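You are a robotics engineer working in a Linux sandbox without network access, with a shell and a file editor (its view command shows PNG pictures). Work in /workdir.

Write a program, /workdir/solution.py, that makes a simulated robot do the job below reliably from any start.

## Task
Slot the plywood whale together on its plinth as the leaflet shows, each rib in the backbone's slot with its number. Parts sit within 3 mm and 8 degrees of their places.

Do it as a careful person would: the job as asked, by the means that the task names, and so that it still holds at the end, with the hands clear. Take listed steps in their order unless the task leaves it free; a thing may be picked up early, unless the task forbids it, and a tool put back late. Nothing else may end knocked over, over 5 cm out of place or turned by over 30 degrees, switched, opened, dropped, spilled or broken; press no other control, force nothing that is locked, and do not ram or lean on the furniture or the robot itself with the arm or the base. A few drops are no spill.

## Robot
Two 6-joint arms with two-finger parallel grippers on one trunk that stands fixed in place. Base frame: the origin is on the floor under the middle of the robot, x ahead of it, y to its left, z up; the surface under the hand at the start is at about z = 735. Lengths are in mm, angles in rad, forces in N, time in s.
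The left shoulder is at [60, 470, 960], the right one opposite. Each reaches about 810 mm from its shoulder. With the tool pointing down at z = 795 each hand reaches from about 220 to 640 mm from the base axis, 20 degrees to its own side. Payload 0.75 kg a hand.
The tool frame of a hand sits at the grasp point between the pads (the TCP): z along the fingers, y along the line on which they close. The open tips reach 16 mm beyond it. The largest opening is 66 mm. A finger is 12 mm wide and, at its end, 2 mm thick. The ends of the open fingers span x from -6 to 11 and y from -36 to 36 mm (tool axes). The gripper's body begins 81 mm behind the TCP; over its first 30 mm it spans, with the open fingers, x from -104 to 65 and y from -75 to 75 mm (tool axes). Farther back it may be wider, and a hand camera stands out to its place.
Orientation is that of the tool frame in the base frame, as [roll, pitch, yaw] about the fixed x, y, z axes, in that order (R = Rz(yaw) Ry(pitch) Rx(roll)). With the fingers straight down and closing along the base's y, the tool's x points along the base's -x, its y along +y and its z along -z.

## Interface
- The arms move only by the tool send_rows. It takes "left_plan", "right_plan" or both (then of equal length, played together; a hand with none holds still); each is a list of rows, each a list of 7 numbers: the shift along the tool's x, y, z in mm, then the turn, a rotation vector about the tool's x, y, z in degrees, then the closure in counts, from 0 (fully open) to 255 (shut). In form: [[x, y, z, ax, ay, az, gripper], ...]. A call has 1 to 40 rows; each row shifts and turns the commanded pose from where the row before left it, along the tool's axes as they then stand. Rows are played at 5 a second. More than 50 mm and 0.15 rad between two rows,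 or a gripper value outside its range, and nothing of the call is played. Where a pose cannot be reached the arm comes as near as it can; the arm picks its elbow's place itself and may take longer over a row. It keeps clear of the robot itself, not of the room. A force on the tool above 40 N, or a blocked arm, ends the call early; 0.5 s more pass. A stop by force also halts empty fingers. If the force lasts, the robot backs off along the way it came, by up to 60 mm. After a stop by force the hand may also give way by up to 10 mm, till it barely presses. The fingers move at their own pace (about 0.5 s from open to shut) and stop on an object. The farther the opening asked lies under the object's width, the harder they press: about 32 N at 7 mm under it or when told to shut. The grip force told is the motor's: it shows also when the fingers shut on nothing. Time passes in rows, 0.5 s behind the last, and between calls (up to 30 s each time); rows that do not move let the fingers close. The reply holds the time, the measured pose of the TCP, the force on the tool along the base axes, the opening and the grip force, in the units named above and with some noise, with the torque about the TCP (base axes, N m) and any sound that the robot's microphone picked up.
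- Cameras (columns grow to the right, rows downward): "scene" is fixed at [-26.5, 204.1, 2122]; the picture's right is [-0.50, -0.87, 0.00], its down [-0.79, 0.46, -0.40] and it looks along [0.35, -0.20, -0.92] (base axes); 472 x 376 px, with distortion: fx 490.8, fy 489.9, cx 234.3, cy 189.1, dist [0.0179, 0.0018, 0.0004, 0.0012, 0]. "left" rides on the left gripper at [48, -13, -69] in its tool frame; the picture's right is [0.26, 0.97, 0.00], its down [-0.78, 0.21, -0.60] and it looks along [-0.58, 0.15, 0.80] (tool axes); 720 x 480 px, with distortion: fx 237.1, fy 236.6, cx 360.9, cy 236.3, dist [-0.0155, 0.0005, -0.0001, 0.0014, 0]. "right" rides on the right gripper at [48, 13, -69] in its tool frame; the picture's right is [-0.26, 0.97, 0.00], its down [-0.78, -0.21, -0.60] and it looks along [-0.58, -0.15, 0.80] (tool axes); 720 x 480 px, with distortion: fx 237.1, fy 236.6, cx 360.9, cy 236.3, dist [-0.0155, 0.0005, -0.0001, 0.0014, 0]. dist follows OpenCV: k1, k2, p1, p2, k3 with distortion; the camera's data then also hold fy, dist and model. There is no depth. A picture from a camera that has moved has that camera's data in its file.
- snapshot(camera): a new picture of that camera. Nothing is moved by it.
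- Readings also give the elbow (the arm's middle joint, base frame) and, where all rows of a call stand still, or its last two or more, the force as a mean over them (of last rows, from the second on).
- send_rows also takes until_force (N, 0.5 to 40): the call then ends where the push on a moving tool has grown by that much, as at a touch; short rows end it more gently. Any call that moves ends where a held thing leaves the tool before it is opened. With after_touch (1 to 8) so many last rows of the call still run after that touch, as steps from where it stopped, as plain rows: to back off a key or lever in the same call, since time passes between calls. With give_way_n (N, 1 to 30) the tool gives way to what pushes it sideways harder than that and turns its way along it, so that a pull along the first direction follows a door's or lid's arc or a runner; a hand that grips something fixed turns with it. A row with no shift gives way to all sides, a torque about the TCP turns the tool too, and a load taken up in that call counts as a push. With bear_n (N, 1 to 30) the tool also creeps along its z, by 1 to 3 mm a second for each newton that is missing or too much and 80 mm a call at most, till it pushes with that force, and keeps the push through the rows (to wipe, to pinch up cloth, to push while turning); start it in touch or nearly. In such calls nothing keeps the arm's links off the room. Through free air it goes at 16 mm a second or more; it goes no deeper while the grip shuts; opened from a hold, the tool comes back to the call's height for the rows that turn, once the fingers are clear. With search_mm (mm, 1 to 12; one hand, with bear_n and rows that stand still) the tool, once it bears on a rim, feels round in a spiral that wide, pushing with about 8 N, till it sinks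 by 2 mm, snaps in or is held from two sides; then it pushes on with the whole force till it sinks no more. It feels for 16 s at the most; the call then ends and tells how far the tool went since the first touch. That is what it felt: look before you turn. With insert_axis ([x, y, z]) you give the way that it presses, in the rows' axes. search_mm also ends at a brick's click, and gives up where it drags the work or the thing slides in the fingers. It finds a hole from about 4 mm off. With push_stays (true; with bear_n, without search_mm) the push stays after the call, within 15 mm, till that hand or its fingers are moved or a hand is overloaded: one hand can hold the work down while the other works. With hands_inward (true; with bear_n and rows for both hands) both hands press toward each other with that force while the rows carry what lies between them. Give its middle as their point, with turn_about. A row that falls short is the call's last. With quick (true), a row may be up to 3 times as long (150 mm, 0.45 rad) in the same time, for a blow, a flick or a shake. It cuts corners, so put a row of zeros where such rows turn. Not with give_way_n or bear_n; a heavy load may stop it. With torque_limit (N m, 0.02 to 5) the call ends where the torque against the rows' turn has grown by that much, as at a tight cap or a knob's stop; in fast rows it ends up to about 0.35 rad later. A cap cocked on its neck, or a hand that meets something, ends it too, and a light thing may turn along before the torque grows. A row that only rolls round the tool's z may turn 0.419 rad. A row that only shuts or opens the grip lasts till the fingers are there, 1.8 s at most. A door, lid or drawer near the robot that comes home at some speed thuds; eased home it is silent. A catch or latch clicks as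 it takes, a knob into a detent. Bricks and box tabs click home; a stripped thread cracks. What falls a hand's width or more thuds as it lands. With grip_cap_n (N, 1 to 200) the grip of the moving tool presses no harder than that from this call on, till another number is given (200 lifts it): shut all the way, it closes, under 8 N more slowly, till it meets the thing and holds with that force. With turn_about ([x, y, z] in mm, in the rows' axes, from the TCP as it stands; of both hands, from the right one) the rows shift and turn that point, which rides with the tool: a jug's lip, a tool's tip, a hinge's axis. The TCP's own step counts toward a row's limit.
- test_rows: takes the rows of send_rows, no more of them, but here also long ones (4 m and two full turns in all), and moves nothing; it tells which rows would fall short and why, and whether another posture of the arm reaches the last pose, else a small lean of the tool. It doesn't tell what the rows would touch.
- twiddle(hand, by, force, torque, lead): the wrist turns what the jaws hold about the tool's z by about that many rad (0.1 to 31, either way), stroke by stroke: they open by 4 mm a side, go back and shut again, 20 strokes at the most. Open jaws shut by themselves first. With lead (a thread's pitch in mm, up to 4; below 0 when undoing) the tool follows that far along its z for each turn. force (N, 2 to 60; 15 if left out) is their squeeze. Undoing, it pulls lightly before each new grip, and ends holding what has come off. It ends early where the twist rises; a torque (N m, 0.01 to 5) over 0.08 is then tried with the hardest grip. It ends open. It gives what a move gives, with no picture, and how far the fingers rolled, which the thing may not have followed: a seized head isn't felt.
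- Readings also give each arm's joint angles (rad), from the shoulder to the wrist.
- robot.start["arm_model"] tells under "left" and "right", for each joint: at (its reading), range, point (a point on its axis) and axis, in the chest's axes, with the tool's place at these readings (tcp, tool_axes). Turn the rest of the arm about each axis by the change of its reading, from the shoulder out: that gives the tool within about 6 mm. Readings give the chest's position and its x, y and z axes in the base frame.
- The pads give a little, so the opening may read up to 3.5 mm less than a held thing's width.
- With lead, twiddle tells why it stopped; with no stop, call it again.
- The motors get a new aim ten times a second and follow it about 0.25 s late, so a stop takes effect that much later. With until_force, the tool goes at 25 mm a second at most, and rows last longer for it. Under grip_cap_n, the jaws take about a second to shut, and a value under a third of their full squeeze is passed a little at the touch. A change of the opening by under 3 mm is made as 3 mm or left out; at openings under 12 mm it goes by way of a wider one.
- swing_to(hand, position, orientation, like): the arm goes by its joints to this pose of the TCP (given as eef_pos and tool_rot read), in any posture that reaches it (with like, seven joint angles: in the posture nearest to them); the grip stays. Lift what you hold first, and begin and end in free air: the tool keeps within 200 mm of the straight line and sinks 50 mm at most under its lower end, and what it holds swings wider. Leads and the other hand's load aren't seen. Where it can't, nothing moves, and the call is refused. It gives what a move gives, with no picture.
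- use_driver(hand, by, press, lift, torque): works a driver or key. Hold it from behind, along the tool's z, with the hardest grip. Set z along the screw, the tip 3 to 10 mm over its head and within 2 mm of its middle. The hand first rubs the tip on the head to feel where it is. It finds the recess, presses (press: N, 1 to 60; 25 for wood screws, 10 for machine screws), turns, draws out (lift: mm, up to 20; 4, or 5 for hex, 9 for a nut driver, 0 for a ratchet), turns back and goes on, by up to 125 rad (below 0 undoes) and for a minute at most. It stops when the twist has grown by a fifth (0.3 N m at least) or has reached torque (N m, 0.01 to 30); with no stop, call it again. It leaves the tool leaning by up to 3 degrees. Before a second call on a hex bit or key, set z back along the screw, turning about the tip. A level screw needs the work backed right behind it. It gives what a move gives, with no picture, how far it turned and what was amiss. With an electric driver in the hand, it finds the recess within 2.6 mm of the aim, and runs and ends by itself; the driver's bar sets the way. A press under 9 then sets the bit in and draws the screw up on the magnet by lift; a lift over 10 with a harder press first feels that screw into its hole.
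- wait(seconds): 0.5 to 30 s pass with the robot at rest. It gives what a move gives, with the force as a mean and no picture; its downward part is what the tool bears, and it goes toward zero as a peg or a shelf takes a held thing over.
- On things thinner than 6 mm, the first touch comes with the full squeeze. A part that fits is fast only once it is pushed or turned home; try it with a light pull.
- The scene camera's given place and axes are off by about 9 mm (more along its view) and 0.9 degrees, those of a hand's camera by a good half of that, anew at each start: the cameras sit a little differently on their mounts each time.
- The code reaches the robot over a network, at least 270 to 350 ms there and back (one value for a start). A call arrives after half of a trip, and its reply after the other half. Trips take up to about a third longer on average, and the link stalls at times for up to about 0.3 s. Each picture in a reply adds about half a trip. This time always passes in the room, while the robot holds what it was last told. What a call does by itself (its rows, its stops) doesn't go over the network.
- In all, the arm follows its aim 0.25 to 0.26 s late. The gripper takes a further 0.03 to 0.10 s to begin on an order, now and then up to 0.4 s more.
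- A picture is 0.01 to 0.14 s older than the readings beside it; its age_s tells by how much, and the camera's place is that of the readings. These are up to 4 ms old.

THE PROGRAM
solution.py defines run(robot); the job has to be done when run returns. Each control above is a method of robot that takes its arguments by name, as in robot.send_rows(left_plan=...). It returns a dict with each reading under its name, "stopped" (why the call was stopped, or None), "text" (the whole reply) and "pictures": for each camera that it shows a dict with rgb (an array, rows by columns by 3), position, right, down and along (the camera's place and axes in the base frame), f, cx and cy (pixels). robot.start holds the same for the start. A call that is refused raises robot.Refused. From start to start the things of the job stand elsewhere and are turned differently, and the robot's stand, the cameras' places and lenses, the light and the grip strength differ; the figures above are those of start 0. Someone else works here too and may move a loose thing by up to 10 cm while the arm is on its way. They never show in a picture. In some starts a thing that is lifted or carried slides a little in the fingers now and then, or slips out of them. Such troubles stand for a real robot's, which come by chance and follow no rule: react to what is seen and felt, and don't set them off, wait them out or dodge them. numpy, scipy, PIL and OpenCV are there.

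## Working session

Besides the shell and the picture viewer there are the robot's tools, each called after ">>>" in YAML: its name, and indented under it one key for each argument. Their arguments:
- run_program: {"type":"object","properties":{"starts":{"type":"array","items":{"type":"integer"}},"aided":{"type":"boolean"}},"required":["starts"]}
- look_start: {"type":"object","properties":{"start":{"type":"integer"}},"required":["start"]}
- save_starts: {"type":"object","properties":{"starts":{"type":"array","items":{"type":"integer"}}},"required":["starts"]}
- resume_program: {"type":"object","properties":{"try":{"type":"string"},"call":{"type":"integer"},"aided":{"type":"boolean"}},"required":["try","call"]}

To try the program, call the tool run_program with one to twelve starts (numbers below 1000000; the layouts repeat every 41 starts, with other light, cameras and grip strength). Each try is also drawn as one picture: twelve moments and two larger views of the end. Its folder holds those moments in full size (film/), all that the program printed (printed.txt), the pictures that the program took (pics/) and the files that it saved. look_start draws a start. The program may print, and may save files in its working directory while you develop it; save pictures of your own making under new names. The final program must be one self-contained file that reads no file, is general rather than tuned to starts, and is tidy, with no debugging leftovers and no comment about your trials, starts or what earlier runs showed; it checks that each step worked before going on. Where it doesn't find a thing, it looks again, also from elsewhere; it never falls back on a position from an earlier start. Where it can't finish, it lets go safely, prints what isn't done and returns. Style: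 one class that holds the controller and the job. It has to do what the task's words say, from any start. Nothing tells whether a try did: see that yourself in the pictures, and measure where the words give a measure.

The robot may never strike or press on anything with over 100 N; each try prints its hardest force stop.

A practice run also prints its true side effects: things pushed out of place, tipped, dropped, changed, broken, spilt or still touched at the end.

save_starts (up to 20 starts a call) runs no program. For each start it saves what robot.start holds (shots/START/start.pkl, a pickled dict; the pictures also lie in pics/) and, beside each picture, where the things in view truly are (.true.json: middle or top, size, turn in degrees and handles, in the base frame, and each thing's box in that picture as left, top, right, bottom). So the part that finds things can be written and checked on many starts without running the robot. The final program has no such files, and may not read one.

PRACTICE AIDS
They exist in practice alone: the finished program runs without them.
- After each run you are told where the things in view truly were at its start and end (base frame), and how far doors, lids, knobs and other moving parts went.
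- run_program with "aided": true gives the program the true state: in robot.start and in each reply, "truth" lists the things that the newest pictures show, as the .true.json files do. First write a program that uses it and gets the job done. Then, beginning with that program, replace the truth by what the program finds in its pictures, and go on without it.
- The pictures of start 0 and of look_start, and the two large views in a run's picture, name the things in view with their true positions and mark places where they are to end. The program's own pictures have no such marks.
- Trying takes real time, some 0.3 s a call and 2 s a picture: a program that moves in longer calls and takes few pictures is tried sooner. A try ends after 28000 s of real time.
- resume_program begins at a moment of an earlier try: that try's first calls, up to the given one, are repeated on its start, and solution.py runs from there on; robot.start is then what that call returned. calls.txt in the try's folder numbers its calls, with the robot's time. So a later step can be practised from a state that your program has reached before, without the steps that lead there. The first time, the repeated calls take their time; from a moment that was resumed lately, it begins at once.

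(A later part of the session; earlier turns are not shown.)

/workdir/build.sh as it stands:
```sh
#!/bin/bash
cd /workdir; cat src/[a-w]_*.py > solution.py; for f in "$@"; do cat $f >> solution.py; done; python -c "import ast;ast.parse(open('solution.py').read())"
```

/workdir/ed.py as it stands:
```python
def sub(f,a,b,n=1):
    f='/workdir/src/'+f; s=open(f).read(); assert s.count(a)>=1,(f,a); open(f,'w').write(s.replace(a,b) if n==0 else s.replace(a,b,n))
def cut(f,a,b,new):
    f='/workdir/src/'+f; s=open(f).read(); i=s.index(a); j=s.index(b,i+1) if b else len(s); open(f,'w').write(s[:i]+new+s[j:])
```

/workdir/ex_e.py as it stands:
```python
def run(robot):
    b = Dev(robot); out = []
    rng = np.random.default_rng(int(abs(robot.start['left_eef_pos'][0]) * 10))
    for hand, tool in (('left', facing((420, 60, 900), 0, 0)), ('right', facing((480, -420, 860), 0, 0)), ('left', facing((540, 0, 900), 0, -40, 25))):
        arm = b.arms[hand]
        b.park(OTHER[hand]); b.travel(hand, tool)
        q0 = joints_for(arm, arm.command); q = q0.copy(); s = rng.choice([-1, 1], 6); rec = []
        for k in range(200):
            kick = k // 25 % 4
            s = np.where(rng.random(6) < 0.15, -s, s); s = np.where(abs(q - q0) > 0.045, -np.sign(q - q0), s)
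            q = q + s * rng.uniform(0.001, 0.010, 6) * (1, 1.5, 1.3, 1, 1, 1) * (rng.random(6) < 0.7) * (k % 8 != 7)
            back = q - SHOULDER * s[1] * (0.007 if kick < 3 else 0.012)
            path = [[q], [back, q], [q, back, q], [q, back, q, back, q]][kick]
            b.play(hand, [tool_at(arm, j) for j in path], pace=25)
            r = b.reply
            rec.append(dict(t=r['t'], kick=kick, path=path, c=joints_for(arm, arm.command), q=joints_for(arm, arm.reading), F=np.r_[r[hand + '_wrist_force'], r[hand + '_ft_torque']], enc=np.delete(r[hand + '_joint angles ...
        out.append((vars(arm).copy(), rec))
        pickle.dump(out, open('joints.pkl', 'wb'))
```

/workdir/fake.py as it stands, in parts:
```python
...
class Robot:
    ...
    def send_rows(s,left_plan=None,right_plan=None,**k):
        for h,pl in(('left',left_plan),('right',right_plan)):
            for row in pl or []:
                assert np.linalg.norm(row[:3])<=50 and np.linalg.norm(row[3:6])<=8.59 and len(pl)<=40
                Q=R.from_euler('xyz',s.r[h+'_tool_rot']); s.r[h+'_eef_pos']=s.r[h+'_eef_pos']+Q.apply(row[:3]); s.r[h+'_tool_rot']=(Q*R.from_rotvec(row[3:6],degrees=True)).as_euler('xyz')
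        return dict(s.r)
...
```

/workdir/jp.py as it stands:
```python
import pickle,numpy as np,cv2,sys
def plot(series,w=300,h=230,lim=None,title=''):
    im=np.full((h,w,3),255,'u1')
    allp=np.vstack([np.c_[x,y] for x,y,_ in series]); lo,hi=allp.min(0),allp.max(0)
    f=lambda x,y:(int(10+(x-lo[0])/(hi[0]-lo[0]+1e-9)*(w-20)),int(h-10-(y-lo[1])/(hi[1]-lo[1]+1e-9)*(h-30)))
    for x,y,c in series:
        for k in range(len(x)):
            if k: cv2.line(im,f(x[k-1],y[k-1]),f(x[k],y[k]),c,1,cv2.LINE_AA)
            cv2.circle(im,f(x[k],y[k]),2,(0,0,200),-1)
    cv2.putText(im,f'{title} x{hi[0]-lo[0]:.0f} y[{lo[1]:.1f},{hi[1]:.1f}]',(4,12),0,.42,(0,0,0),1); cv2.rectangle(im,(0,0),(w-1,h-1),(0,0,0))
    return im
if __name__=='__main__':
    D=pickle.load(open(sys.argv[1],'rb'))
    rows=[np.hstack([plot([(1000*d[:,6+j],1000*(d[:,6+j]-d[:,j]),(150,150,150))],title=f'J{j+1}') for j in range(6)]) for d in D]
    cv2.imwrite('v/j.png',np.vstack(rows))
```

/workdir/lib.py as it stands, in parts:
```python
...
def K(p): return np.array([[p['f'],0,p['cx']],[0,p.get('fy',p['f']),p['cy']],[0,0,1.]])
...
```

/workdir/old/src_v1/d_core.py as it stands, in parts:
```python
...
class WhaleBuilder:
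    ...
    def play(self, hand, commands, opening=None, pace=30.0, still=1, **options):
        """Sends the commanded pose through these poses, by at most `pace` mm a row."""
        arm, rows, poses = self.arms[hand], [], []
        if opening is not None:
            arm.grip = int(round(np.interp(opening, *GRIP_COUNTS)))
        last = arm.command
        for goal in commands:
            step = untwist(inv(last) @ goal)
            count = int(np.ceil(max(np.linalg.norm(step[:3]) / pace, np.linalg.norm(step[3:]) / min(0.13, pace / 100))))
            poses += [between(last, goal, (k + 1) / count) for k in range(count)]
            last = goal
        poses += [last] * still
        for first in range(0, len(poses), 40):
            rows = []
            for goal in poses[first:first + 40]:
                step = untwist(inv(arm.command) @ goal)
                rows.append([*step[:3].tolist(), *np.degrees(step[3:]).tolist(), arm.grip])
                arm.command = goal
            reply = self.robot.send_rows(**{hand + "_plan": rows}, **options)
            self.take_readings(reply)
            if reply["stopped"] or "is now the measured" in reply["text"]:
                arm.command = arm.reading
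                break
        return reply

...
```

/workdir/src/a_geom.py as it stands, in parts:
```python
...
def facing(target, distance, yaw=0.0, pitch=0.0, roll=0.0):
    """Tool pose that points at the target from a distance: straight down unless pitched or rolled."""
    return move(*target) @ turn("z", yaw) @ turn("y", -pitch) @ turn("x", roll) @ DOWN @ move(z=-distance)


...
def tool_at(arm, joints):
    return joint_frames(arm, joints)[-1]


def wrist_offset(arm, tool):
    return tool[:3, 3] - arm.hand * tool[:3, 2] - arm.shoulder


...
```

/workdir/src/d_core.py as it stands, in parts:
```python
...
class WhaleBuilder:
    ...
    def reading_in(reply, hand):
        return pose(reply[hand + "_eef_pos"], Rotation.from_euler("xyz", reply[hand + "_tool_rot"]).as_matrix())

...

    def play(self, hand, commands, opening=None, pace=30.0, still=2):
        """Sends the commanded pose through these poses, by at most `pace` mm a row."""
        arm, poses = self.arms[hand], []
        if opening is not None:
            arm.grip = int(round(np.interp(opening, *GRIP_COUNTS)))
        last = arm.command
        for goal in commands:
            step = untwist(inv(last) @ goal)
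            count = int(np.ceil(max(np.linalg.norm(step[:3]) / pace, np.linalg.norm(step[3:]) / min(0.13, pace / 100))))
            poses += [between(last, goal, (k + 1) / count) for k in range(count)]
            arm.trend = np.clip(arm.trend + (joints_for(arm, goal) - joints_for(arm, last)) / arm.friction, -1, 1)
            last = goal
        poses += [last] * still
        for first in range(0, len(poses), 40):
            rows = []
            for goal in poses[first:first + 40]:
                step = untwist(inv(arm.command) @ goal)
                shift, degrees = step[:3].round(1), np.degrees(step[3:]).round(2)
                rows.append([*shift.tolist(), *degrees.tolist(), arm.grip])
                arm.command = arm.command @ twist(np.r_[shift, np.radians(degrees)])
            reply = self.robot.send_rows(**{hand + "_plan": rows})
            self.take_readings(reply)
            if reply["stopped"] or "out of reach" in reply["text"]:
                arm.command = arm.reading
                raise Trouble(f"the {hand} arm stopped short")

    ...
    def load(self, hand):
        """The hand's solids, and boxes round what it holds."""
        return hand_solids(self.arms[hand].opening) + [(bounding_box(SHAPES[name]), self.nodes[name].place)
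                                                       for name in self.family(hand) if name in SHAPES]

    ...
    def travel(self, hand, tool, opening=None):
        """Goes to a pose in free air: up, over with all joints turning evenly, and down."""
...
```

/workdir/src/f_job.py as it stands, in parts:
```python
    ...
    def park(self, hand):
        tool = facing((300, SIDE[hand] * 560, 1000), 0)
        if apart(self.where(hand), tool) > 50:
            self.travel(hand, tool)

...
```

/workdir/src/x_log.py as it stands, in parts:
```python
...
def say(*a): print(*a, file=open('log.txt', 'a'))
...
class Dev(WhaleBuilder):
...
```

```bash
cd /workdir && export OMP_NUM_THREADS=1; cat > id2.py <<'E'
from dev import *
from jp import plot
from scipy.optimize import least_squares
np.set_printoptions(precision=1,suppress=True,linewidth=200)
rows=[]
for run in ('021_start8','021_start12'):
  for arm,rec in pickle.load(open(f'runs/{run}/joints.pkl','rb')):
    C=1000*np.array([r['c'] for r in rec]); Q=1000*np.array([r['q'] for r in rec]); K=np.array([r['kick'] for r in rec])[1:]; dt=np.diff([r['t'] for r in rec])
    R=[];P=[];row=[]
    for j in range(6):
        def res(p):
            x=C[1:,j]+p[0]+p[3]*(Q[:-1,j]-Q[:,j].mean())-Q[:-1,j]; x1=np.clip(x,-p[1],p[1])*np.exp(-dt*p[2])
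            return Q[1:,j]-(Q[:-1,j]+x-x1)
        f=least_squares(res,[(Q-C)[:,j].mean(),(Q-C)[:,j].std(),.05,0],loss='soft_l1',f_scale=2); R.append(res(f.x)); P.append(f.x)
        x=C[1:,j]+f.x[0]-Q[:-1,j]; im=plot([(x[[k]],(C[1:,j]+f.x[0]-Q[1:,j])[[k]],(0,0,0)) for k in range(len(x)) if K[k]>0],title=f'J{j+1}'); row.append(im)
    rows.append(np.hstack(row)); R=np.array(R).T; P=np.array(P)
    print(run,Q.mean(0).round(-1)/1000,'sag',P[:,0],'fr',P[:,1],'creep%/s',100*P[:,2])
    for k in range(4): print('   kick',k,'rms',np.sqrt((R[K==k]**2).mean(0)))
    print('   autocorr',np.array([np.corrcoef(R[1:,j],R[:-1,j])[0,1] for j in range(6)]).round(2).tolist(), 'c23 %.2f c35 %.2f c46 %.2f'%tuple(np.corrcoef(R.T)[a,b] for a,b in((1,2),(2,4),(3,5))))
cv2.imwrite('v/j.png',np.vstack(rows))
E
python id2.py
```

```text
021_start8 [ 0.9  0.8  1.  -0.   1.5  0.9] sag [ -0.5  23.5   3.4 -16.2   1.1   3. ] fr [ 3.6 17.  12.5  4.1  4.6  3.9] creep%/s [11.5  3.6 31.6 30.3 43.3 29.9]
   kick 0 rms [1.1 2.5 4.  2.  3.3 2.3]
   kick 1 rms [1.5 2.4 4.8 1.6 4.1 2.3]
   kick 2 rms [1.  2.1 5.  1.7 5.2 1.9]
   kick 3 rms [1.3 3.  5.7 1.7 4.9 2.2]
   autocorr [0.24, 0.1, 0.05, 0.06, -0.03, 0.09] c23 -0.47 c35 -0.77 c46 -0.30
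021_start8 [-0.1  0.4  1.8 -0.   1.  -0.1] sag [-0.6  6.7 -1.9 -7.6  1.9  3. ] fr [ 4.4 14.   8.3  2.7 10.   7.9] creep%/s [26.1  3.6 17.4 -0.1 88.5 53.5]
   kick 0 rms [1.6 1.4 2.5 2.  2.5 3. ]
   kick 1 rms [1.6 1.8 1.9 2.2 2.9 3. ]
   kick 2 rms [1.7 2.  2.3 2.1 2.8 3.3]
   kick 3 rms [1.4 2.5 2.  2.1 2.4 3.7]
   autocorr [0.26, 0.07, 0.17, 0.04, 0.04, 0.1] c23 -0.36 c35 -0.56 c46 -0.45
021_start8 [ 0.8  1.1  0.5 -0.   1.2  0.1] sag [ -0.9  32.3 -11.1 -15.2   9.6  -1.8] fr [ 3.1 30.3 39.6  3.8  5.5  3.6] creep%/s [ 7.8 27.6 98.8 39.8 30.4 26.3]
   kick 0 rms [ 1.4  6.8 14.3  2.4  8.9  2.7]
   kick 1 rms [ 1.1  6.  15.5  2.1  9.8  2.2]
   kick 2 rms [ 1.2  5.7 18.9  2.  12.2  2.3]
   kick 3 rms [ 1.1  8.  21.4  2.1 13.   2.5]
   autocorr [0.23, 0.15, 0.02, 0.09, 0.05, 0.17] c23 -0.40 c35 -0.92 c46 -0.56
021_start12 [ 0.9  0.8  0.9 -0.   1.4  0.9] sag [  1.3  23.6   5.3 -17.2   1.1   2.5] fr [ 2.9 16.3 11.5  1.9 14.9  5.6] creep%/s [  9.3   4.9  49.8   0.2 149.2  51.9]
   kick 0 rms [1.2 1.8 3.1 2.2 3.1 2.5]
   kick 1 rms [0.8 2.  2.7 1.9 3.2 1.8]
   kick 2 rms [1.1 1.8 2.7 1.6 3.3 2.1]
   kick 3 rms [1.1 1.8 2.9 1.8 3.2 1.9]
   autocorr [0.02, -0.18, -0.04, -0.04, 0.02, 0.1] c23 -0.40 c35 -0.58 c46 -0.28
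021_start12 [-0.1  0.4  1.8 -0.   1.  -0.1] sag [  0.9   6.3   0.2 -12.1   1.6   6.2] fr [ 2.6 14.   7.5  3.7  5.6  5.9] creep%/s [15.3  4.4 21.  38.7 73.6 60.5]
   kick 0 rms [1.2 1.  2.2 1.8 2.5 2.4]
   kick 1 rms [1.3 1.5 1.8 1.8 3.1 2.5]
   kick 2 rms [1.  1.5 1.7 2.  2.1 3. ]
   kick 3 rms [0.9 2.4 1.6 1.4 2.6 2.1]
   autocorr [0.24, -0.06, 0.07, 0.12, -0.03, 0.12] c23 -0.25 c35 -0.62 c46 -0.55
021_start12 [ 0.8  1.1  0.5 -0.1  1.2  0.1] sag [  0.8  31.   -6.1 -16.    8.7  -1.6] fr [ 2.3 20.9 52.1  3.9 33.6  6.9] creep%/s [ 8.3 10.2 87.9 56.4 68.3 62.5]
   kick 0 rms [ 1.1  4.7 10.9  2.5  7.6  2.2]
   kick 1 rms [ 1.1  4.4 11.7  2.5  8.9  2.8]
   kick 2 rms [ 1.   4.8 13.1  2.1  9.3  2.2]
   kick 3 rms [ 0.9  4.9 13.7  2.1  9.4  2. ]
   autocorr [0.17, -0.13, 0.0, -0.09, -0.04, -0.02] c23 -0.82 c35 -0.94 c46 -0.47
```

View /workdir/v/j.png

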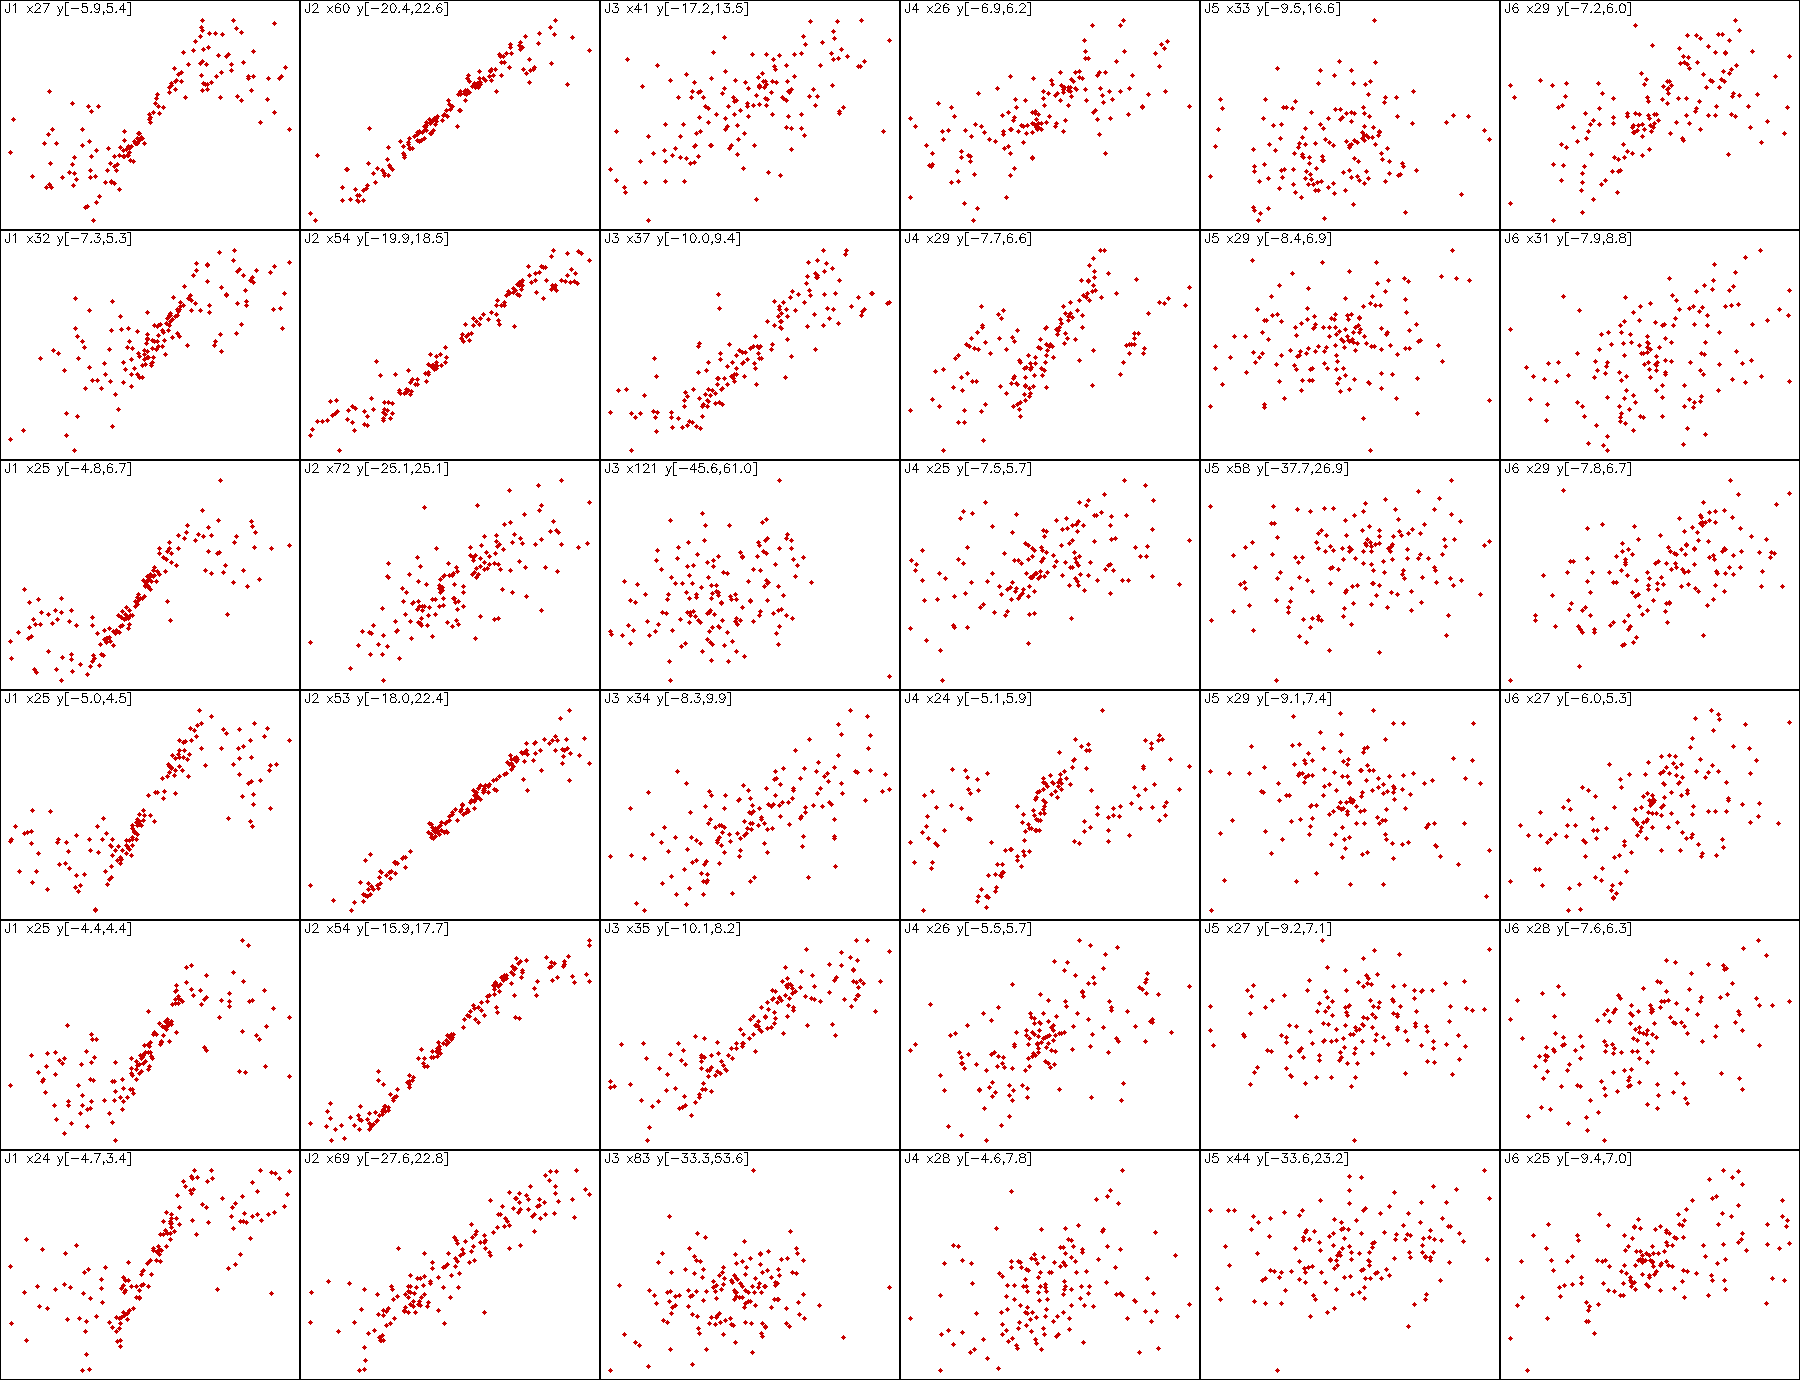

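```bash
cd /workdir && export OMP_NUM_THREADS=1; cat > id3.py <<'E'
from dev import *
np.set_printoptions(precision=1,suppress=True,linewidth=200)
for run in ('021_start8','021_start12'):
  for arm,rec in pickle.load(open(f'runs/{run}/joints.pkl','rb')):
    C=1000*np.array([r['c'] for r in rec]); Q=1000*np.array([r['q'] for r in rec]); E=1000*np.array([r['enc'] for r in rec]); K=np.array([r['kick'] for r in rec])
    print(run,'Q-enc mean',(Q-E).mean(0),'std',(Q-E).std(0))
    k=np.arange(7,200,8)
    for kk in range(4):
        m=k[K[k]==kk]; print('   still steps kick',kk,'rms dQ',np.sqrt(((Q[m]-Q[m-1])**2).mean(0)),'dE',np.sqrt(((E[m]-E[m-1])**2).mean(0)))
arm,rec=pickle.load(open(f'runs/021_start8/joints.pkl','rb'))[0]
C=1000*np.array([r['c'] for r in rec]); Q=1000*np.array([r['q'] for r in rec]); E=1000*np.array([r['enc'] for r in rec])
for k in range(1,40): print(k,rec[k]['kick'],C[k]-C[k-1],E[k]-E[k-1],E[k]-C[k],rec[k]['F'][:3])
E
python id3.py
```

```text
021_start8 Q-enc mean [-0.1  0.5 -0.  -0.6 -1.   0.8] std [0.6 1.  1.7 0.8 1.4 0.9]
   still steps kick 0 rms dQ [0.4 1.4 2.6 1.  2.2 0.5] dE [0.  0.9 1.5 0.  1.2 0. ]
   still steps kick 1 rms dQ [0.5 1.2 6.  1.1 4.9 2.1] dE [0.  0.7 5.5 0.  4.3 1.5]
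   still steps kick 2 rms dQ [0.6 1.8 1.3 0.8 3.7 1.6] dE [0.  0.4 2.6 0.  3.4 1.2]
   still steps kick 3 rms dQ [0.2 2.4 3.4 0.9 3.7 1.8] dE [0.  2.3 3.2 0.8 2.8 1.4]
021_start8 Q-enc mean [-203.7    0.6   -0.7  -18.1   -0.8 -194.1] std [41.8  0.8  0.9 61.   1.  53.8]
   still steps kick 0 rms dQ [0.2 0.6 1.  0.2 1.  0.2] dE [0.  0.8 1.5 0.  0.9 0. ]
   still steps kick 1 rms dQ [1.  1.  1.4 1.6 4.2 1.6] dE [1.5 0.8 1.7 0.4 4.2 2.2]
   still steps kick 2 rms dQ [0.9 3.1 1.7 1.1 0.9 1.8] dE [1.2 3.1 1.5 0.8 1.  1.5]
   still steps kick 3 rms dQ [1.4 1.1 3.8 1.1 3.3 1.6] dE [1.1 0.8 3.3 0.  2.9 1.1]
021_start8 Q-enc mean [-0.2  0.6 -0.3  0.1 -1.2  0.4] std [0.6 2.1 4.  1.  2.6 1. ]
   still steps kick 0 rms dQ [0.1 1.4 3.7 0.1 2.4 0.1] dE [0.  0.9 2.2 0.  1.2 0. ]
   still steps kick 1 rms dQ [ 0.6  8.1 13.7  0.8  7.8  0.9] dE [ 0.   9.  13.7  1.2  7.6  1.2]
   still steps kick 2 rms dQ [ 0.4  8.8 27.8  0.9 16.3  1.4] dE [ 0.   7.2 26.8  0.8 16.5  1.4]
   still steps kick 3 rms dQ [ 0.5 10.5 23.4  2.8 13.6  3.4] dE [ 0.8 10.4 19.8  2.1 12.3  3. ]
021_start12 Q-enc mean [-0.4 -0.2  0.7 -0.7 -1.1  0.5] std [0.7 1.  1.6 0.9 1.3 0.9]
   still steps kick 0 rms dQ [0.4 1.2 2.1 1.1 1.3 0.7] dE [0.8 0.8 1.2 0.  0.  0. ]
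   still steps kick 1 rms dQ [0.4 1.2 3.  1.  5.  0.6] dE [0.  0.6 2.7 0.  4.8 0. ]
   still steps kick 2 rms dQ [0.4 3.4 3.  0.6 4.9 0.7] dE [0.8 3.7 2.2 0.  4.2 0. ]
   still steps kick 3 rms dQ [0.4 3.5 3.  0.9 3.6 0.4] dE [0.  3.9 3.2 0.8 3.7 0. ]
021_start12 Q-enc mean [-217.6   -0.1    0.8  -46.7   -1.5 -199.3] std [56.   0.8  1.  49.6  1.1 45.3]
   still steps kick 0 rms dQ [0.1 0.6 0.5 0.1 0.8 0.2] dE [0.  1.4 0.8 0.  1.2 0.8]
   still steps kick 1 rms dQ [0.6 0.4 2.4 0.9 6.1 1.5] dE [0.  1.4 2.6 0.4 5.3 0. ]
   still steps kick 2 rms dQ [0.8 2.3 1.4 1.7 1.8 2.2] dE [0.8 3.2 0.4 0.8 1.5 1.2]
   still steps kick 3 rms dQ [0.8 3.8 1.  1.6 2.9 1.4] dE [0.8 3.9 1.1 1.6 2.8 2.2]
021_start12 Q-enc mean [-0.5 -1.5  3.4  0.2 -2.9  0.3] std [0.6 2.1 4.3 1.  2.7 1. ]
   still steps kick 0 rms dQ [0.1 3.9 7.9 0.1 4.2 0.8] dE [0.  2.9 5.8 0.  2.2 0. ]
   still steps kick 1 rms dQ [ 0.3  2.7 11.5  1.9  7.7  3.8] dE [0.  0.9 8.1 1.2 6.7 3. ]
   still steps kick 2 rms dQ [ 0.1  2.3 12.2  0.5  9.9  0.8] dE [ 0.4  2.  11.8  0.8 10.7  0. ]
   still steps kick 3 rms dQ [0.4 3.4 8.5 2.  4.3 1. ] dE [0.8 3.1 8.4 1.1 4.  1.1]
1 0 [ 8.7  0.2 -0.4 -0.   6.3 -0.1] [ 9.  8.  2.  0. 11.  4.] [ -4.7   3.2  15.1 -15.1  -0.1  -0. ] [-7.2  8.1 -0.1]
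2 0 [ -0.  -10.9   9.4   4.1  -0.8   5.8] [ 0.  2. -2.  2.  1.  0.] [ -4.7  16.1   3.7 -17.1   1.7  -5.8] [-2.   3.  -1.1]
3 0 [-7.3 -0.2  6.4  0.1 -0.2  2.2] [ 0.  0.  9.  2. -1.  7.] [  2.6  16.3   6.3 -15.2   0.8  -1.1] [ 3.4 -4.4  0.8]
4 0 [-6.3 14.8  8.3 -8.7 -6.5 -6.8] [ -7.   2.  12. -11. -11.  -2.] [  1.9   3.5  10.  -17.6  -3.7   3.7] [-4.1  5.   1. ]
5 0 [  0.  -10.7   0.3  -3.8  -7.8   0.1] [ 0.  0.  0. -2. -7.  0.] [  1.9  14.2   9.7 -15.7  -2.9   3.6] [-4.6  5.  -1.5]
6 0 [-0.  -3.1 -1.7 -2.7 -9.  -7.6] [ 0.  0. -2. -1.  0. -7.] [  1.9  17.3   9.4 -14.    6.1   4.1] [-4.2  5.   0.3]
7 0 [0. 0. 0. 0. 0. 0.] [ 0.  0. -1.  0.  0.  0.] [  1.9  17.3   8.4 -14.    6.1   4.1] [-3.3  3.4 -1.9]
8 0 [-9.7 -3.  -9.7  0.1 -6.7 -4.8] [-9.  0. -6. -4. -9. -7.] [  2.7  20.3  12.1 -18.1   3.8   1.9] [-3.2  3.1 -1. ]
9 0 [-2.8 -5.5 -0.  -3.2  8.  -2.4] [-1.  0. -1.  0.  0. -1.] [  4.5  25.9  11.1 -14.9  -4.2   3.3] [ 1.8 -2.9 -1.4]
10 0 [-7.8 -8.6 -7.9 -0.   6.9 -3.5] [-9. -2. -6.  0.  7. -2.] [  3.3  32.5  13.  -14.9  -4.1   4.9] [-2.6  1.2 -4.2]
11 0 [  0.   -5.8 -11.2  -6.3   9.6   1.8] [ -2.  -2. -17.  -2.  18.   0.] [  1.3  36.3   7.2 -10.6   4.2   3. ] [-0.7  0.7 -4.2]
12 0 [-3.1 -0.2  0.2  2.6  7.8  4.6] [-2.  0. -2. -1.  2.  0.] [  2.4  36.5   4.9 -14.1  -1.6  -1.5] [ 1.5 -2.8 -3. ]
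13 0 [-2.4 13.1 -9.6  6.1  0.2  6.6] [ 0.  0.  0.  0.  0. 10.] [  4.8  23.4  14.5 -20.2  -1.7   1.9] [-1.4  0.9 -2.1]
14 0 [ 4.3 -0.   2.8  9.1 -0.3 -5.7] [ 0. -1.  0.  7. -2.  2.] [  0.5  22.4  11.7 -22.3  -3.4   9.6] [-1.2  1.3 -1.6]
15 0 [0. 0. 0. 0. 0. 0.] [ 0.  0. -2.  0.  0.  0.] [  0.5  22.4   9.7 -22.3  -3.4   9.6] [-1.5  1.5 -2.1]
16 0 [ 8.7  0.2 11.5  8.4  2.8  0. ] [ 7.  0.  2. 17.  5. -4.] [ -1.3  22.2   0.2 -13.7  -1.2   5.6] [ 2.3 -3.2 -0.1]
17 0 [-0.1 -0.2  3.3  4.4 -0.2 -0.1] [ 0.  0.  4.  0.  0. -1.] [ -1.2  22.4   0.8 -18.1  -1.    4.7] [ 7.2 -8.1  2.1]
18 0 [-1.8  5.2  3.3 -0.1 -0.3 -0.1] [0. 0. 3. 2. 0. 0.] [  0.6  17.1   0.6 -16.1  -0.6   4.8] [ 5.  -6.1  1.9]
19 0 [ 9.8  2.6 12.1  5.5  8.8 -4.1] [ 6.  0.  9.  3.  5. -5.] [ -3.2  14.6  -2.6 -18.5  -4.4   3.9] [ 4.3 -3.9  1.7]
20 0 [ 9.1 13.9  5.5  3.4 -0.1 -3.7] [ 8. 10.  3.  5.  6. -6.] [ -4.3  10.6  -5.1 -16.9   1.7   1.6] [-4.6  5.4  0.5]
21 0 [ 9.7 13.7 11.3 -0.  -3.9 -6. ] [11. 16.  4.  0.  1. -1.] [ -3.   12.9 -12.4 -16.9   6.7   6.6] [-2.3  2.2  0.9]
22 0 [ 5.7 -0.3  6.7 -0.1 -0.4  4.7] [ 5.  2. 16.  0. -7.  0.] [ -3.8  15.2  -3.1 -16.8   0.1   1.8] [ 3.6 -3.7  3. ]
23 0 [0. 0. 0. 0. 0. 0.] [0. 0. 1. 0. 0. 0.] [ -3.8  15.2  -2.1 -16.8   0.1   1.8] [ 3.7 -2.6  2.3]
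24 0 [ -0.1  11.  -10.7   1.9  -0.   -6.3] [ 2.  3.  0.  0. -1.  0.] [ -1.6   7.2   8.6 -18.6  -0.9   8.1] [-7.5  9.2  0.2]
25 1 [ 1.3  3.9  7.3  8.3 -9.7 -9.3] [ 0.  7.  0.  9. -4. -9.] [ -2.9  10.2   1.3 -17.9   4.8   8.4] [-8.2 10.2 -1. ]
26 1 [ 5.3  8.  -6.5  1.1 -8.9 -3.3] [  5.   5.  -3.   0. -10.  -4.] [ -3.2   7.3   4.8 -19.    3.7   7.7] [-5.9  9.1 -0.2]
27 1 [ 1.7 -4.  11.3 -0.   8.1 -1.5] [ 2.  0.  0.  2.  8. -1.] [ -2.8  11.3  -6.5 -17.    3.6   8.3] [-1.4  1.7  0.2]
28 1 [ 1.2 -5.  -0.5  0.   6.3 -8.4] [  0.   0.   5.   2.   6. -14.] [ -4.1  16.3  -1.  -15.    3.3   2.7] [ 6.1 -5.7  1. ]
29 1 [ 6.8 -7.3  0.3  7.3  2.7  4.9] [8. 0. 5. 1. 5. 5.] [ -2.8  23.6   3.7 -21.3   5.6   2.7] [ 2.6 -2.9 -1. ]
30 1 [  6.3   0.1 -10.6  -7.    1.2   4.1] [ 4.  0. -5.  0.  0.  2.] [ -5.2  23.5   9.4 -14.3   4.4   0.6] [-2.1  3.6 -2.5]
31 1 [ 0.   0.1 -0.2 -0.   0.1  0. ] [ 0. -1. -9.  0.  2. -2.] [ -5.2  22.4   0.6 -14.3   6.3  -1.4] [-5.3  6.4 -1.2]
32 1 [ 0.   8.2  0.5 -6.4  3.6 -4. ] [ 0.  1. -1. -7.  5. -4.] [ -5.2  15.2  -0.9 -14.9   7.6  -1.4] [-5.5  6.9 -0.6]
33 1 [ 3.3  0.2  6.2 -0.   5.6  9.6] [ 3.  0. 10.  0. -2. 13.] [ -5.5  15.    3.  -14.9   0.    2. ] [ 4.9 -5.4  1.3]
34 1 [-0.2 10.3  0.  -2.  -0.   1.4] [ 0.  0.  0.  0. -2.  0.] [ -5.3   4.6   3.  -12.9  -2.    0.6] [ 2.5 -2.2  2.9]
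35 1 [-8.8 -3.3  0.3 -8.8 -0.1  0. ] [ -1.   2.   2. -12.   6.   0.] [  2.5  10.    4.6 -16.1   4.2   0.6] [-6.2  6.3 -0.5]
36 1 [ 0.1 -4.  -0.3 -7.6  2.9  4.4] [ 0.  0.  0. -3.  5.  5.] [  2.4  13.9   4.9 -11.5   6.3   1.2] [-6.4  7.5 -2.7]
37 1 [ -6.2 -10.2  -3.9   1.4   2.    6.9] [-6.  0. -5. -2.  0.  7.] [  2.6  24.1   3.8 -14.8   4.3   1.3] [-4.8  5.5 -2.1]
38 1 [ 0.1 -0.3 -6.2  5.6 -0.2  7.3] [-1.  0. -7.  4.  2.  7.] [  1.5  24.4   3.  -16.4   6.5   1. ] [ 3.6 -4.7 -0.7]
39 1 [ 0.   0.1 -0.2 -0.   0.1  0. ] [ 0.  0.  5.  0. -9.  0.] [  1.5  24.2   8.2 -16.4  -2.6   1. ] [-0.1 -1.1 -1.9]
```

```bash
cd /workdir && export OMP_NUM_THREADS=1; cat > id4.py <<'E'
from dev import *
from jp import plot
np.set_printoptions(precision=1,suppress=True,linewidth=200)
rows=[]
for run in ('021_start8','021_start12'):
    arm,rec=pickle.load(open(f'runs/{run}/joints.pkl','rb'))[2]; arm=Record(**arm)
    C=np.array([r['c'] for r in rec]); Q=np.array([r['q'] for r in rec]); K=np.array([r['kick'] for r in rec])
    far=lambda q: np.linalg.norm(wrist_offset(arm,tool_at(arm,q)))
    d=np.array([far(q)-far(c) for q,c in zip(Q,C)]); fc=np.array([far(c) for c in C]); k=np.arange(200)
    rows.append(plot([(k,d,(150,150,150))],w=1600,h=220,title='radial lag mm'))
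    rows.append(plot([(k,fc,(150,150,150)),(k,fc+d,(250,150,150))],w=1600,h=220,title='far'))
    print(d.std(),np.corrcoef(d[1:],d[:-1])[0,1],np.histogram(d,12))
cv2.imwrite('v/j.png',np.vstack(rows))
E
python id4.py
```

```text
0.7306712321323157 0.3711051600302005 (array([ 4,  5, 13, 12, 27, 30, 31, 25, 21, 20,  9,  3]), array([-1.5, -1.2, -0.9, -0.6, -0.3,  0. ,  0.3,  0.6,  0.9,  1.2,  1.5,  1.8,  2.1]))
0.49338833342015365 0.306004862400961 (array([ 5,  9, 14, 31, 28, 42, 33, 23, 10,  4,  0,  1]), array([-1. , -0.8, -0.6, -0.3, -0.1,  0.1,  0.4,  0.6,  0.8,  1.1,  1.3,  1.6,  1.8]))
```

View /workdir/v/j.png

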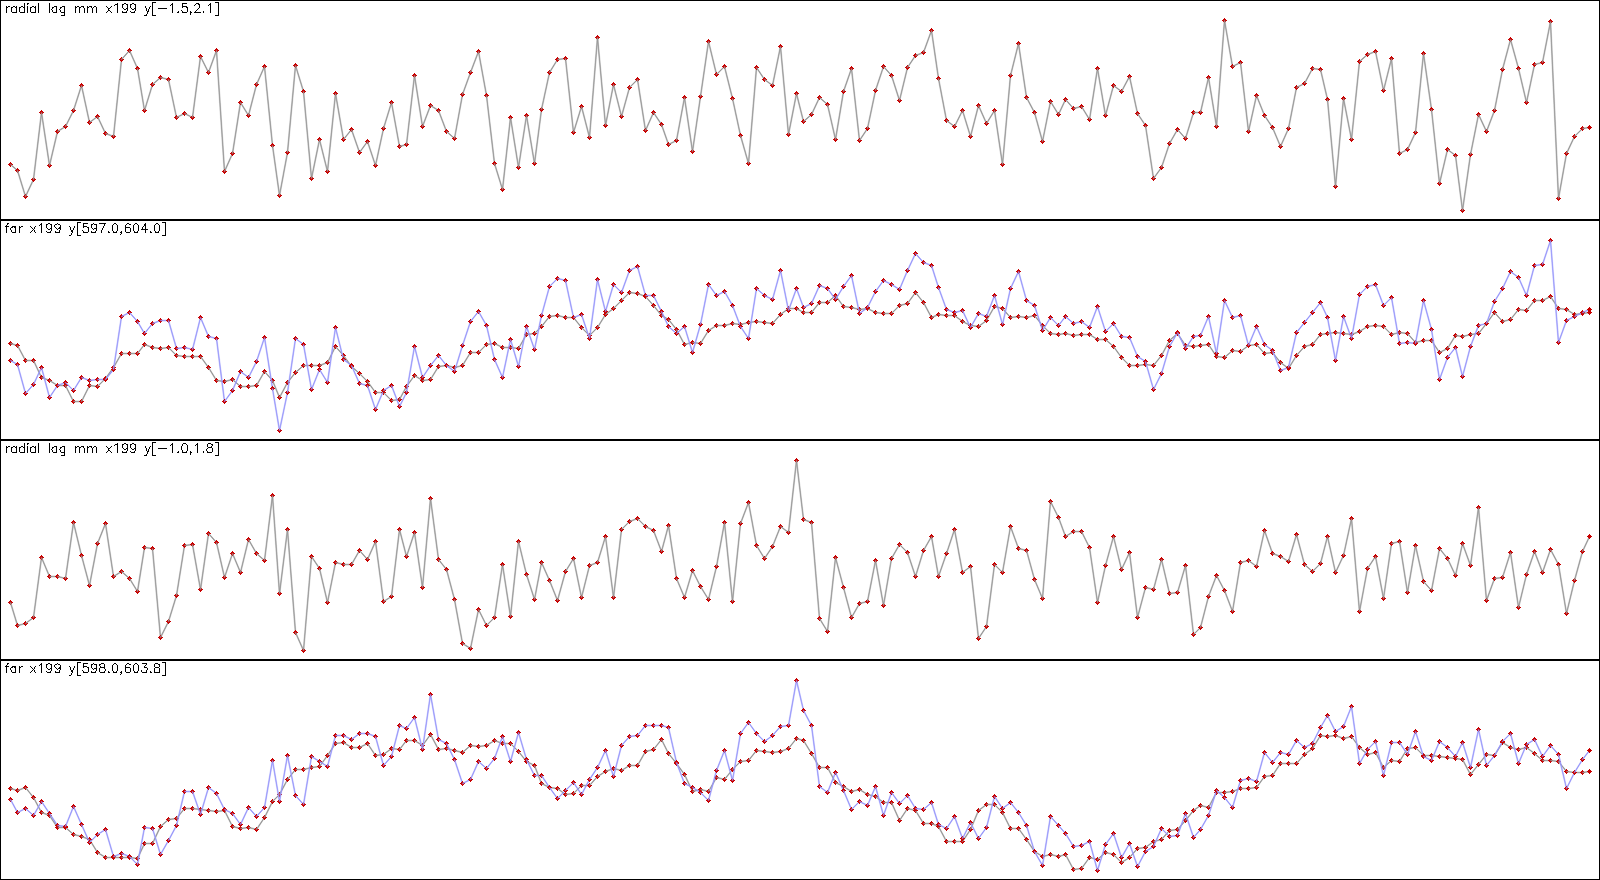

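```bash
cd /workdir && cat > ex_f.py <<'E'

def run(robot):
    b = Dev(robot); hand = 'left'; arm = b.arms[hand]
    b.park('right'); b.travel(hand, facing((538, 0, 900), 0, -40, 25))
    Z = [0] * 7
    def row(i, v): r = list(Z); r[i] = v; return r
    tests = {'z4': ([row(2, -4), row(2, 4)], {}), 'z1': ([row(2, -1), row(2, 1)], {}), 'z0.3': ([row(2, -.3), row(2, .3)], {}),
             'z2': ([row(2, -2), row(2, 2)], {}),
             'slow.5': ([row(2, -.5)] * 8 + [row(2, .5)] * 8, {}), 'slow.2': ([row(2, -.2)] * 15 + [row(2, .2)] * 15, {}),
             'z20': ([row(2, -20), row(2, 20)], {}), 'rz.5': ([row(5, .5), row(5, -.5)], {}), 'rz3': ([row(5, 3), row(5, -3)], {}),
             'until': ([row(2, -4), row(2, 4)], dict(until_force=40)), 'give': ([row(2, -4), row(2, 4)], dict(give_way_n=30)),
             'quick': ([row(2, -4), row(2, 4)], dict(quick=True)), 'about': ([row(2, -4), row(2, 4)], dict(turn_about=[0, 0, 30])),
             'tail': ([row(2, -4), row(2, 3.9)] + [row(2, .1)], {}), 'long': ([row(2, -4), row(2, 4)] + [Z] * 12, {})}
    for name, (rows, extra) in tests.items():
        R = []
        for k in range(22):
            try: r = robot.send_rows(left_plan=rows + [Z, Z], **extra)
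            except Exception as e: say(name, repr(e)); break
            T = b.reading_in(r, hand); R.append(np.r_[np.linalg.norm(wrist_offset(arm, T)), T[:3, 3], 1000 * np.delete(r['left_joint angles'], 2), r['t']])
        if len(R) > 3:
            d = np.diff(R[2:], axis=0); say(name, 'dt', d[:, -1].mean().round(2), 'rms step/1.41', np.sqrt((d[:, :-1] ** 2).mean(0) / 2), 'mean', np.mean(R, 0)[:4])
E
./build.sh src/x_log.py ex_f.py
```

```text
(no output)
```

>>> run_program:
  starts: [8]
  aided: true

```text
start 8: the program ran to its end; ended at 817 s after 332 calls; force stops 0; side effects: none; picture: runs/022_start8/film.png
truly, at the start (base frame, mm): slotted plinth middle [378.0, 19.0, 745.0], turned -84.0 degrees; plywood leg middle [543.0, 434.0, 782.0], turned -89.0 degrees; plywood leg middle [553.0, -313.0, 782.0], turned -84.0 degrees; blue wave middle [273.0, 429.0, 757.0], turned -89.0 degrees; teal wave middle [338.0, -335.0, 757.0], turned -84.0 degrees; black name plate middle [284.0, -340.0, 756.0], turned -84.0 degrees; beige rib middle [328.0, 384.0, 772.0], turned -89.0 degrees; blue rib middle [382.0, 385.0, 776.0], turned -89.0 degrees; white flipper rib middle [435.0, 432.0, 779.0], turned -89.0 degrees; beige rib middle [490.0, 387.0, 780.0], turned -89.0 degrees; blue rib middle [488.0, 479.0, 779.0], turned -89.0 degrees; white rib middle [380.0, 477.0, 778.0], turned -89.0 degrees; beige rib middle [504.0, -364.0, 775.0], turned -84.0 degrees; blue rib middle [494.0, -273.0, 772.0], turned -84.0 degrees; white rib middle [440.0, -278.0, 769.0], turned -84.0 degrees; beige rib middle [396.0, -375.0, 766.0], turned -84.0 degrees
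truly, at the end (base frame, mm): slotted plinth middle [378.0, 19.0, 745.0], turned -84.0 degrees; plywood leg middle [543.0, 434.0, 782.0], turned -89.0 degrees; plywood leg middle [553.0, -313.0, 782.0], turned -84.0 degrees; blue wave middle [273.0, 429.0, 757.0], turned -89.0 degrees; teal wave middle [338.0, -335.0, 757.0], turned -84.0 degrees; black name plate middle [284.0, -340.0, 756.0], turned -84.0 degrees; beige rib middle [328.0, 384.0, 772.0], turned -89.0 degrees; blue rib middle [382.0, 385.0, 776.0], turned -89.0 degrees; white flipper rib middle [435.0, 432.0, 779.0], turned -89.0 degrees; beige rib middle [490.0, 387.0, 780.0], turned -89.0 degrees; blue rib middle [488.0, 479.0, 779.0], turned -89.0 degrees; white rib middle [380.0, 477.0, 778.0], turned -89.0 degrees; beige rib middle [504.0, -364.0, 775.0], turned -84.0 degrees; blue rib middle [494.0, -273.0, 772.0], turned -84.0 degrees; white rib middle [440.0, -278.0, 769.0], turned -84.0 degrees; beige rib middle [396.0, -375.0, 766.0], turned -84.0 degrees
```

```bash
cd /workdir && tail -16 runs/022_start8/log.txt | cut -c1-200
```

```text
l t 11.5 at [537.3   4.1 889.9] lag [  1   7  14 -17   3  -1] F [-9.6, 10.2, -0.6] op 65.9  
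z4 dt 1.7 rms step/1.41 [ 0.6   0.82  0.8   5.18  0.32  2.76 12.09  0.32  6.08  0.65] mean [599.18 538.18   3.86 885.88]
z1 dt 1.69 rms step/1.41 [0.36 0.47 0.44 2.95 0.   1.97 6.29 0.   3.55 0.  ] mean [599.59 538.76   4.43 881.78]
z0.3 dt 1.69 rms step/1.41 [0.28 0.33 0.31 2.28 0.   1.5  4.96 0.   2.84 0.  ] mean [599.72 539.06   4.1  885.06]
z2 dt 1.72 rms step/1.41 [0.27 0.46 0.48 3.21 0.   1.96 7.21 0.32 3.55 0.65] mean [599.55 538.73   3.86 884.54]
slow.5 dt 4.5 rms step/1.41 [ 0.48  0.77  0.72  4.17  0.46  1.78 10.37  0.    4.7   0.92] mean [599.44 538.8    4.   886.71]
slow.2 dt 7.31 rms step/1.41 [ 0.47  0.55  0.58  3.49  0.32  3.29 12.1   0.    5.76  0.79] mean [599.79 539.3    3.72 888.06]
z20 dt 1.69 rms step/1.41 [ 0.81  0.6   0.58  0.79  0.    8.9  17.21  0.23  8.35  0.61] mean [599.28 538.75   3.6  891.  ]
rz.5 dt 1.71 rms step/1.41 [0.2  0.23 0.18 1.94 0.   1.7  3.86 0.32 3.75 0.49] mean [598.9  538.05   3.55 882.8 ]
rz3 dt 1.72 rms step/1.41 [ 0.62  0.63  0.61  5.59  0.    2.84 12.31  1.05  9.45  3.85] mean [599.17 538.99   3.89 883.41]
until dt 1.7 rms step/1.41 [0.43 0.63 0.62 3.76 0.   2.12 8.06 0.   3.61 0.  ] mean [598.92 538.56   4.23 883.02]
give dt 1.71 rms step/1.41 [0.16 0.23 0.23 1.04 0.   1.05 2.25 0.   1.34 0.  ] mean [598.97 539.     4.49 884.7 ]
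quick dt 1.71 rms step/1.41 [0.32 0.53 0.53 3.6  0.   2.54 7.43 0.   4.07 0.  ] mean [599.09 539.17   4.33 884.06]
about dt 1.69 rms step/1.41 [0.37 0.51 0.56 3.2  0.   2.24 6.03 0.   2.59 0.  ] mean [599.04 538.95   4.55 883.15]
tail dt 1.92 rms step/1.41 [0.41 0.69 0.67 3.92 0.   1.62 9.44 0.   4.06 0.  ] mean [598.55 538.62   4.81 883.55]
long dt 4.11 rms step/1.41 [0.43 0.57 0.56 3.17 0.32 1.36 7.61 0.32 3.51 0.  ] mean [599.29 539.57   3.95 886.59]
```

```bash
cd /workdir && python - <<'E'
from ed import *
sub('d_core.py','def play(self, hand, commands, opening=None, pace=30.0, still=2):','def play(self, hand, commands, opening=None, pace=30.0, still=2, **options):')
sub('d_core.py','self.robot.send_rows(**{hand + "_plan": rows})','self.robot.send_rows(**{hand + "_plan": rows}, **options)')
E
sed -i "s/for j in path\], pace=25)/for j in path], pace=25, give_way_n=30)/" ex_e.py; ./build.sh src/x_log.py ex_e.py; sed -i "s/('021_start8','021_start12')/sys.argv[1:]/" id2.py id3.py id4.py
```

```text
(no output)
```

>>> run_program:
  starts: [8]
  aided: true

```text
start 8: the program ran to its end; ended at 1149 s after 606 calls; force stops 0; side effects: none; picture: runs/023_start8/film.png
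truly, at the start (base frame, mm): slotted plinth middle [378.0, 19.0, 745.0], turned -84.0 degrees; plywood leg middle [543.0, 434.0, 782.0], turned -89.0 degrees; plywood leg middle [553.0, -313.0, 782.0], turned -84.0 degrees; blue wave middle [273.0, 429.0, 757.0], turned -89.0 degrees; teal wave middle [338.0, -335.0, 757.0], turned -84.0 degrees; black name plate middle [284.0, -340.0, 756.0], turned -84.0 degrees; beige rib middle [328.0, 384.0, 772.0], turned -89.0 degrees; blue rib middle [382.0, 385.0, 776.0], turned -89.0 degrees; white flipper rib middle [435.0, 432.0, 779.0], turned -89.0 degrees; beige rib middle [490.0, 387.0, 780.0], turned -89.0 degrees; blue rib middle [488.0, 479.0, 779.0], turned -89.0 degrees; white rib middle [380.0, 477.0, 778.0], turned -89.0 degrees; beige rib middle [504.0, -364.0, 775.0], turned -84.0 degrees; blue rib middle [494.0, -273.0, 772.0], turned -84.0 degrees; white rib middle [440.0, -278.0, 769.0], turned -84.0 degrees; beige rib middle [396.0, -375.0, 766.0], turned -84.0 degrees
truly, at the end (base frame, mm): slotted plinth middle [378.0, 19.0, 745.0], turned -84.0 degrees; plywood leg middle [543.0, 434.0, 782.0], turned -89.0 degrees; plywood leg middle [553.0, -313.0, 782.0], turned -84.0 degrees; blue wave middle [273.0, 429.0, 757.0], turned -89.0 degrees; teal wave middle [338.0, -335.0, 757.0], turned -84.0 degrees; black name plate middle [284.0, -340.0, 756.0], turned -84.0 degrees; beige rib middle [328.0, 384.0, 772.0], turned -89.0 degrees; blue rib middle [382.0, 385.0, 776.0], turned -89.0 degrees; white flipper rib middle [435.0, 432.0, 779.0], turned -89.0 degrees; beige rib middle [490.0, 387.0, 780.0], turned -89.0 degrees; blue rib middle [488.0, 479.0, 779.0], turned -89.0 degrees; white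 rib middle [380.0, 477.0, 778.0], turned -89.0 degrees; beige rib middle [504.0, -364.0, 775.0], turned -84.0 degrees; blue rib middle [494.0, -273.0, 772.0], turned -84.0 degrees; white rib middle [440.0, -278.0, 769.0], turned -84.0 degrees; beige rib middle [396.0, -375.0, 766.0], turned -84.0 degrees
```

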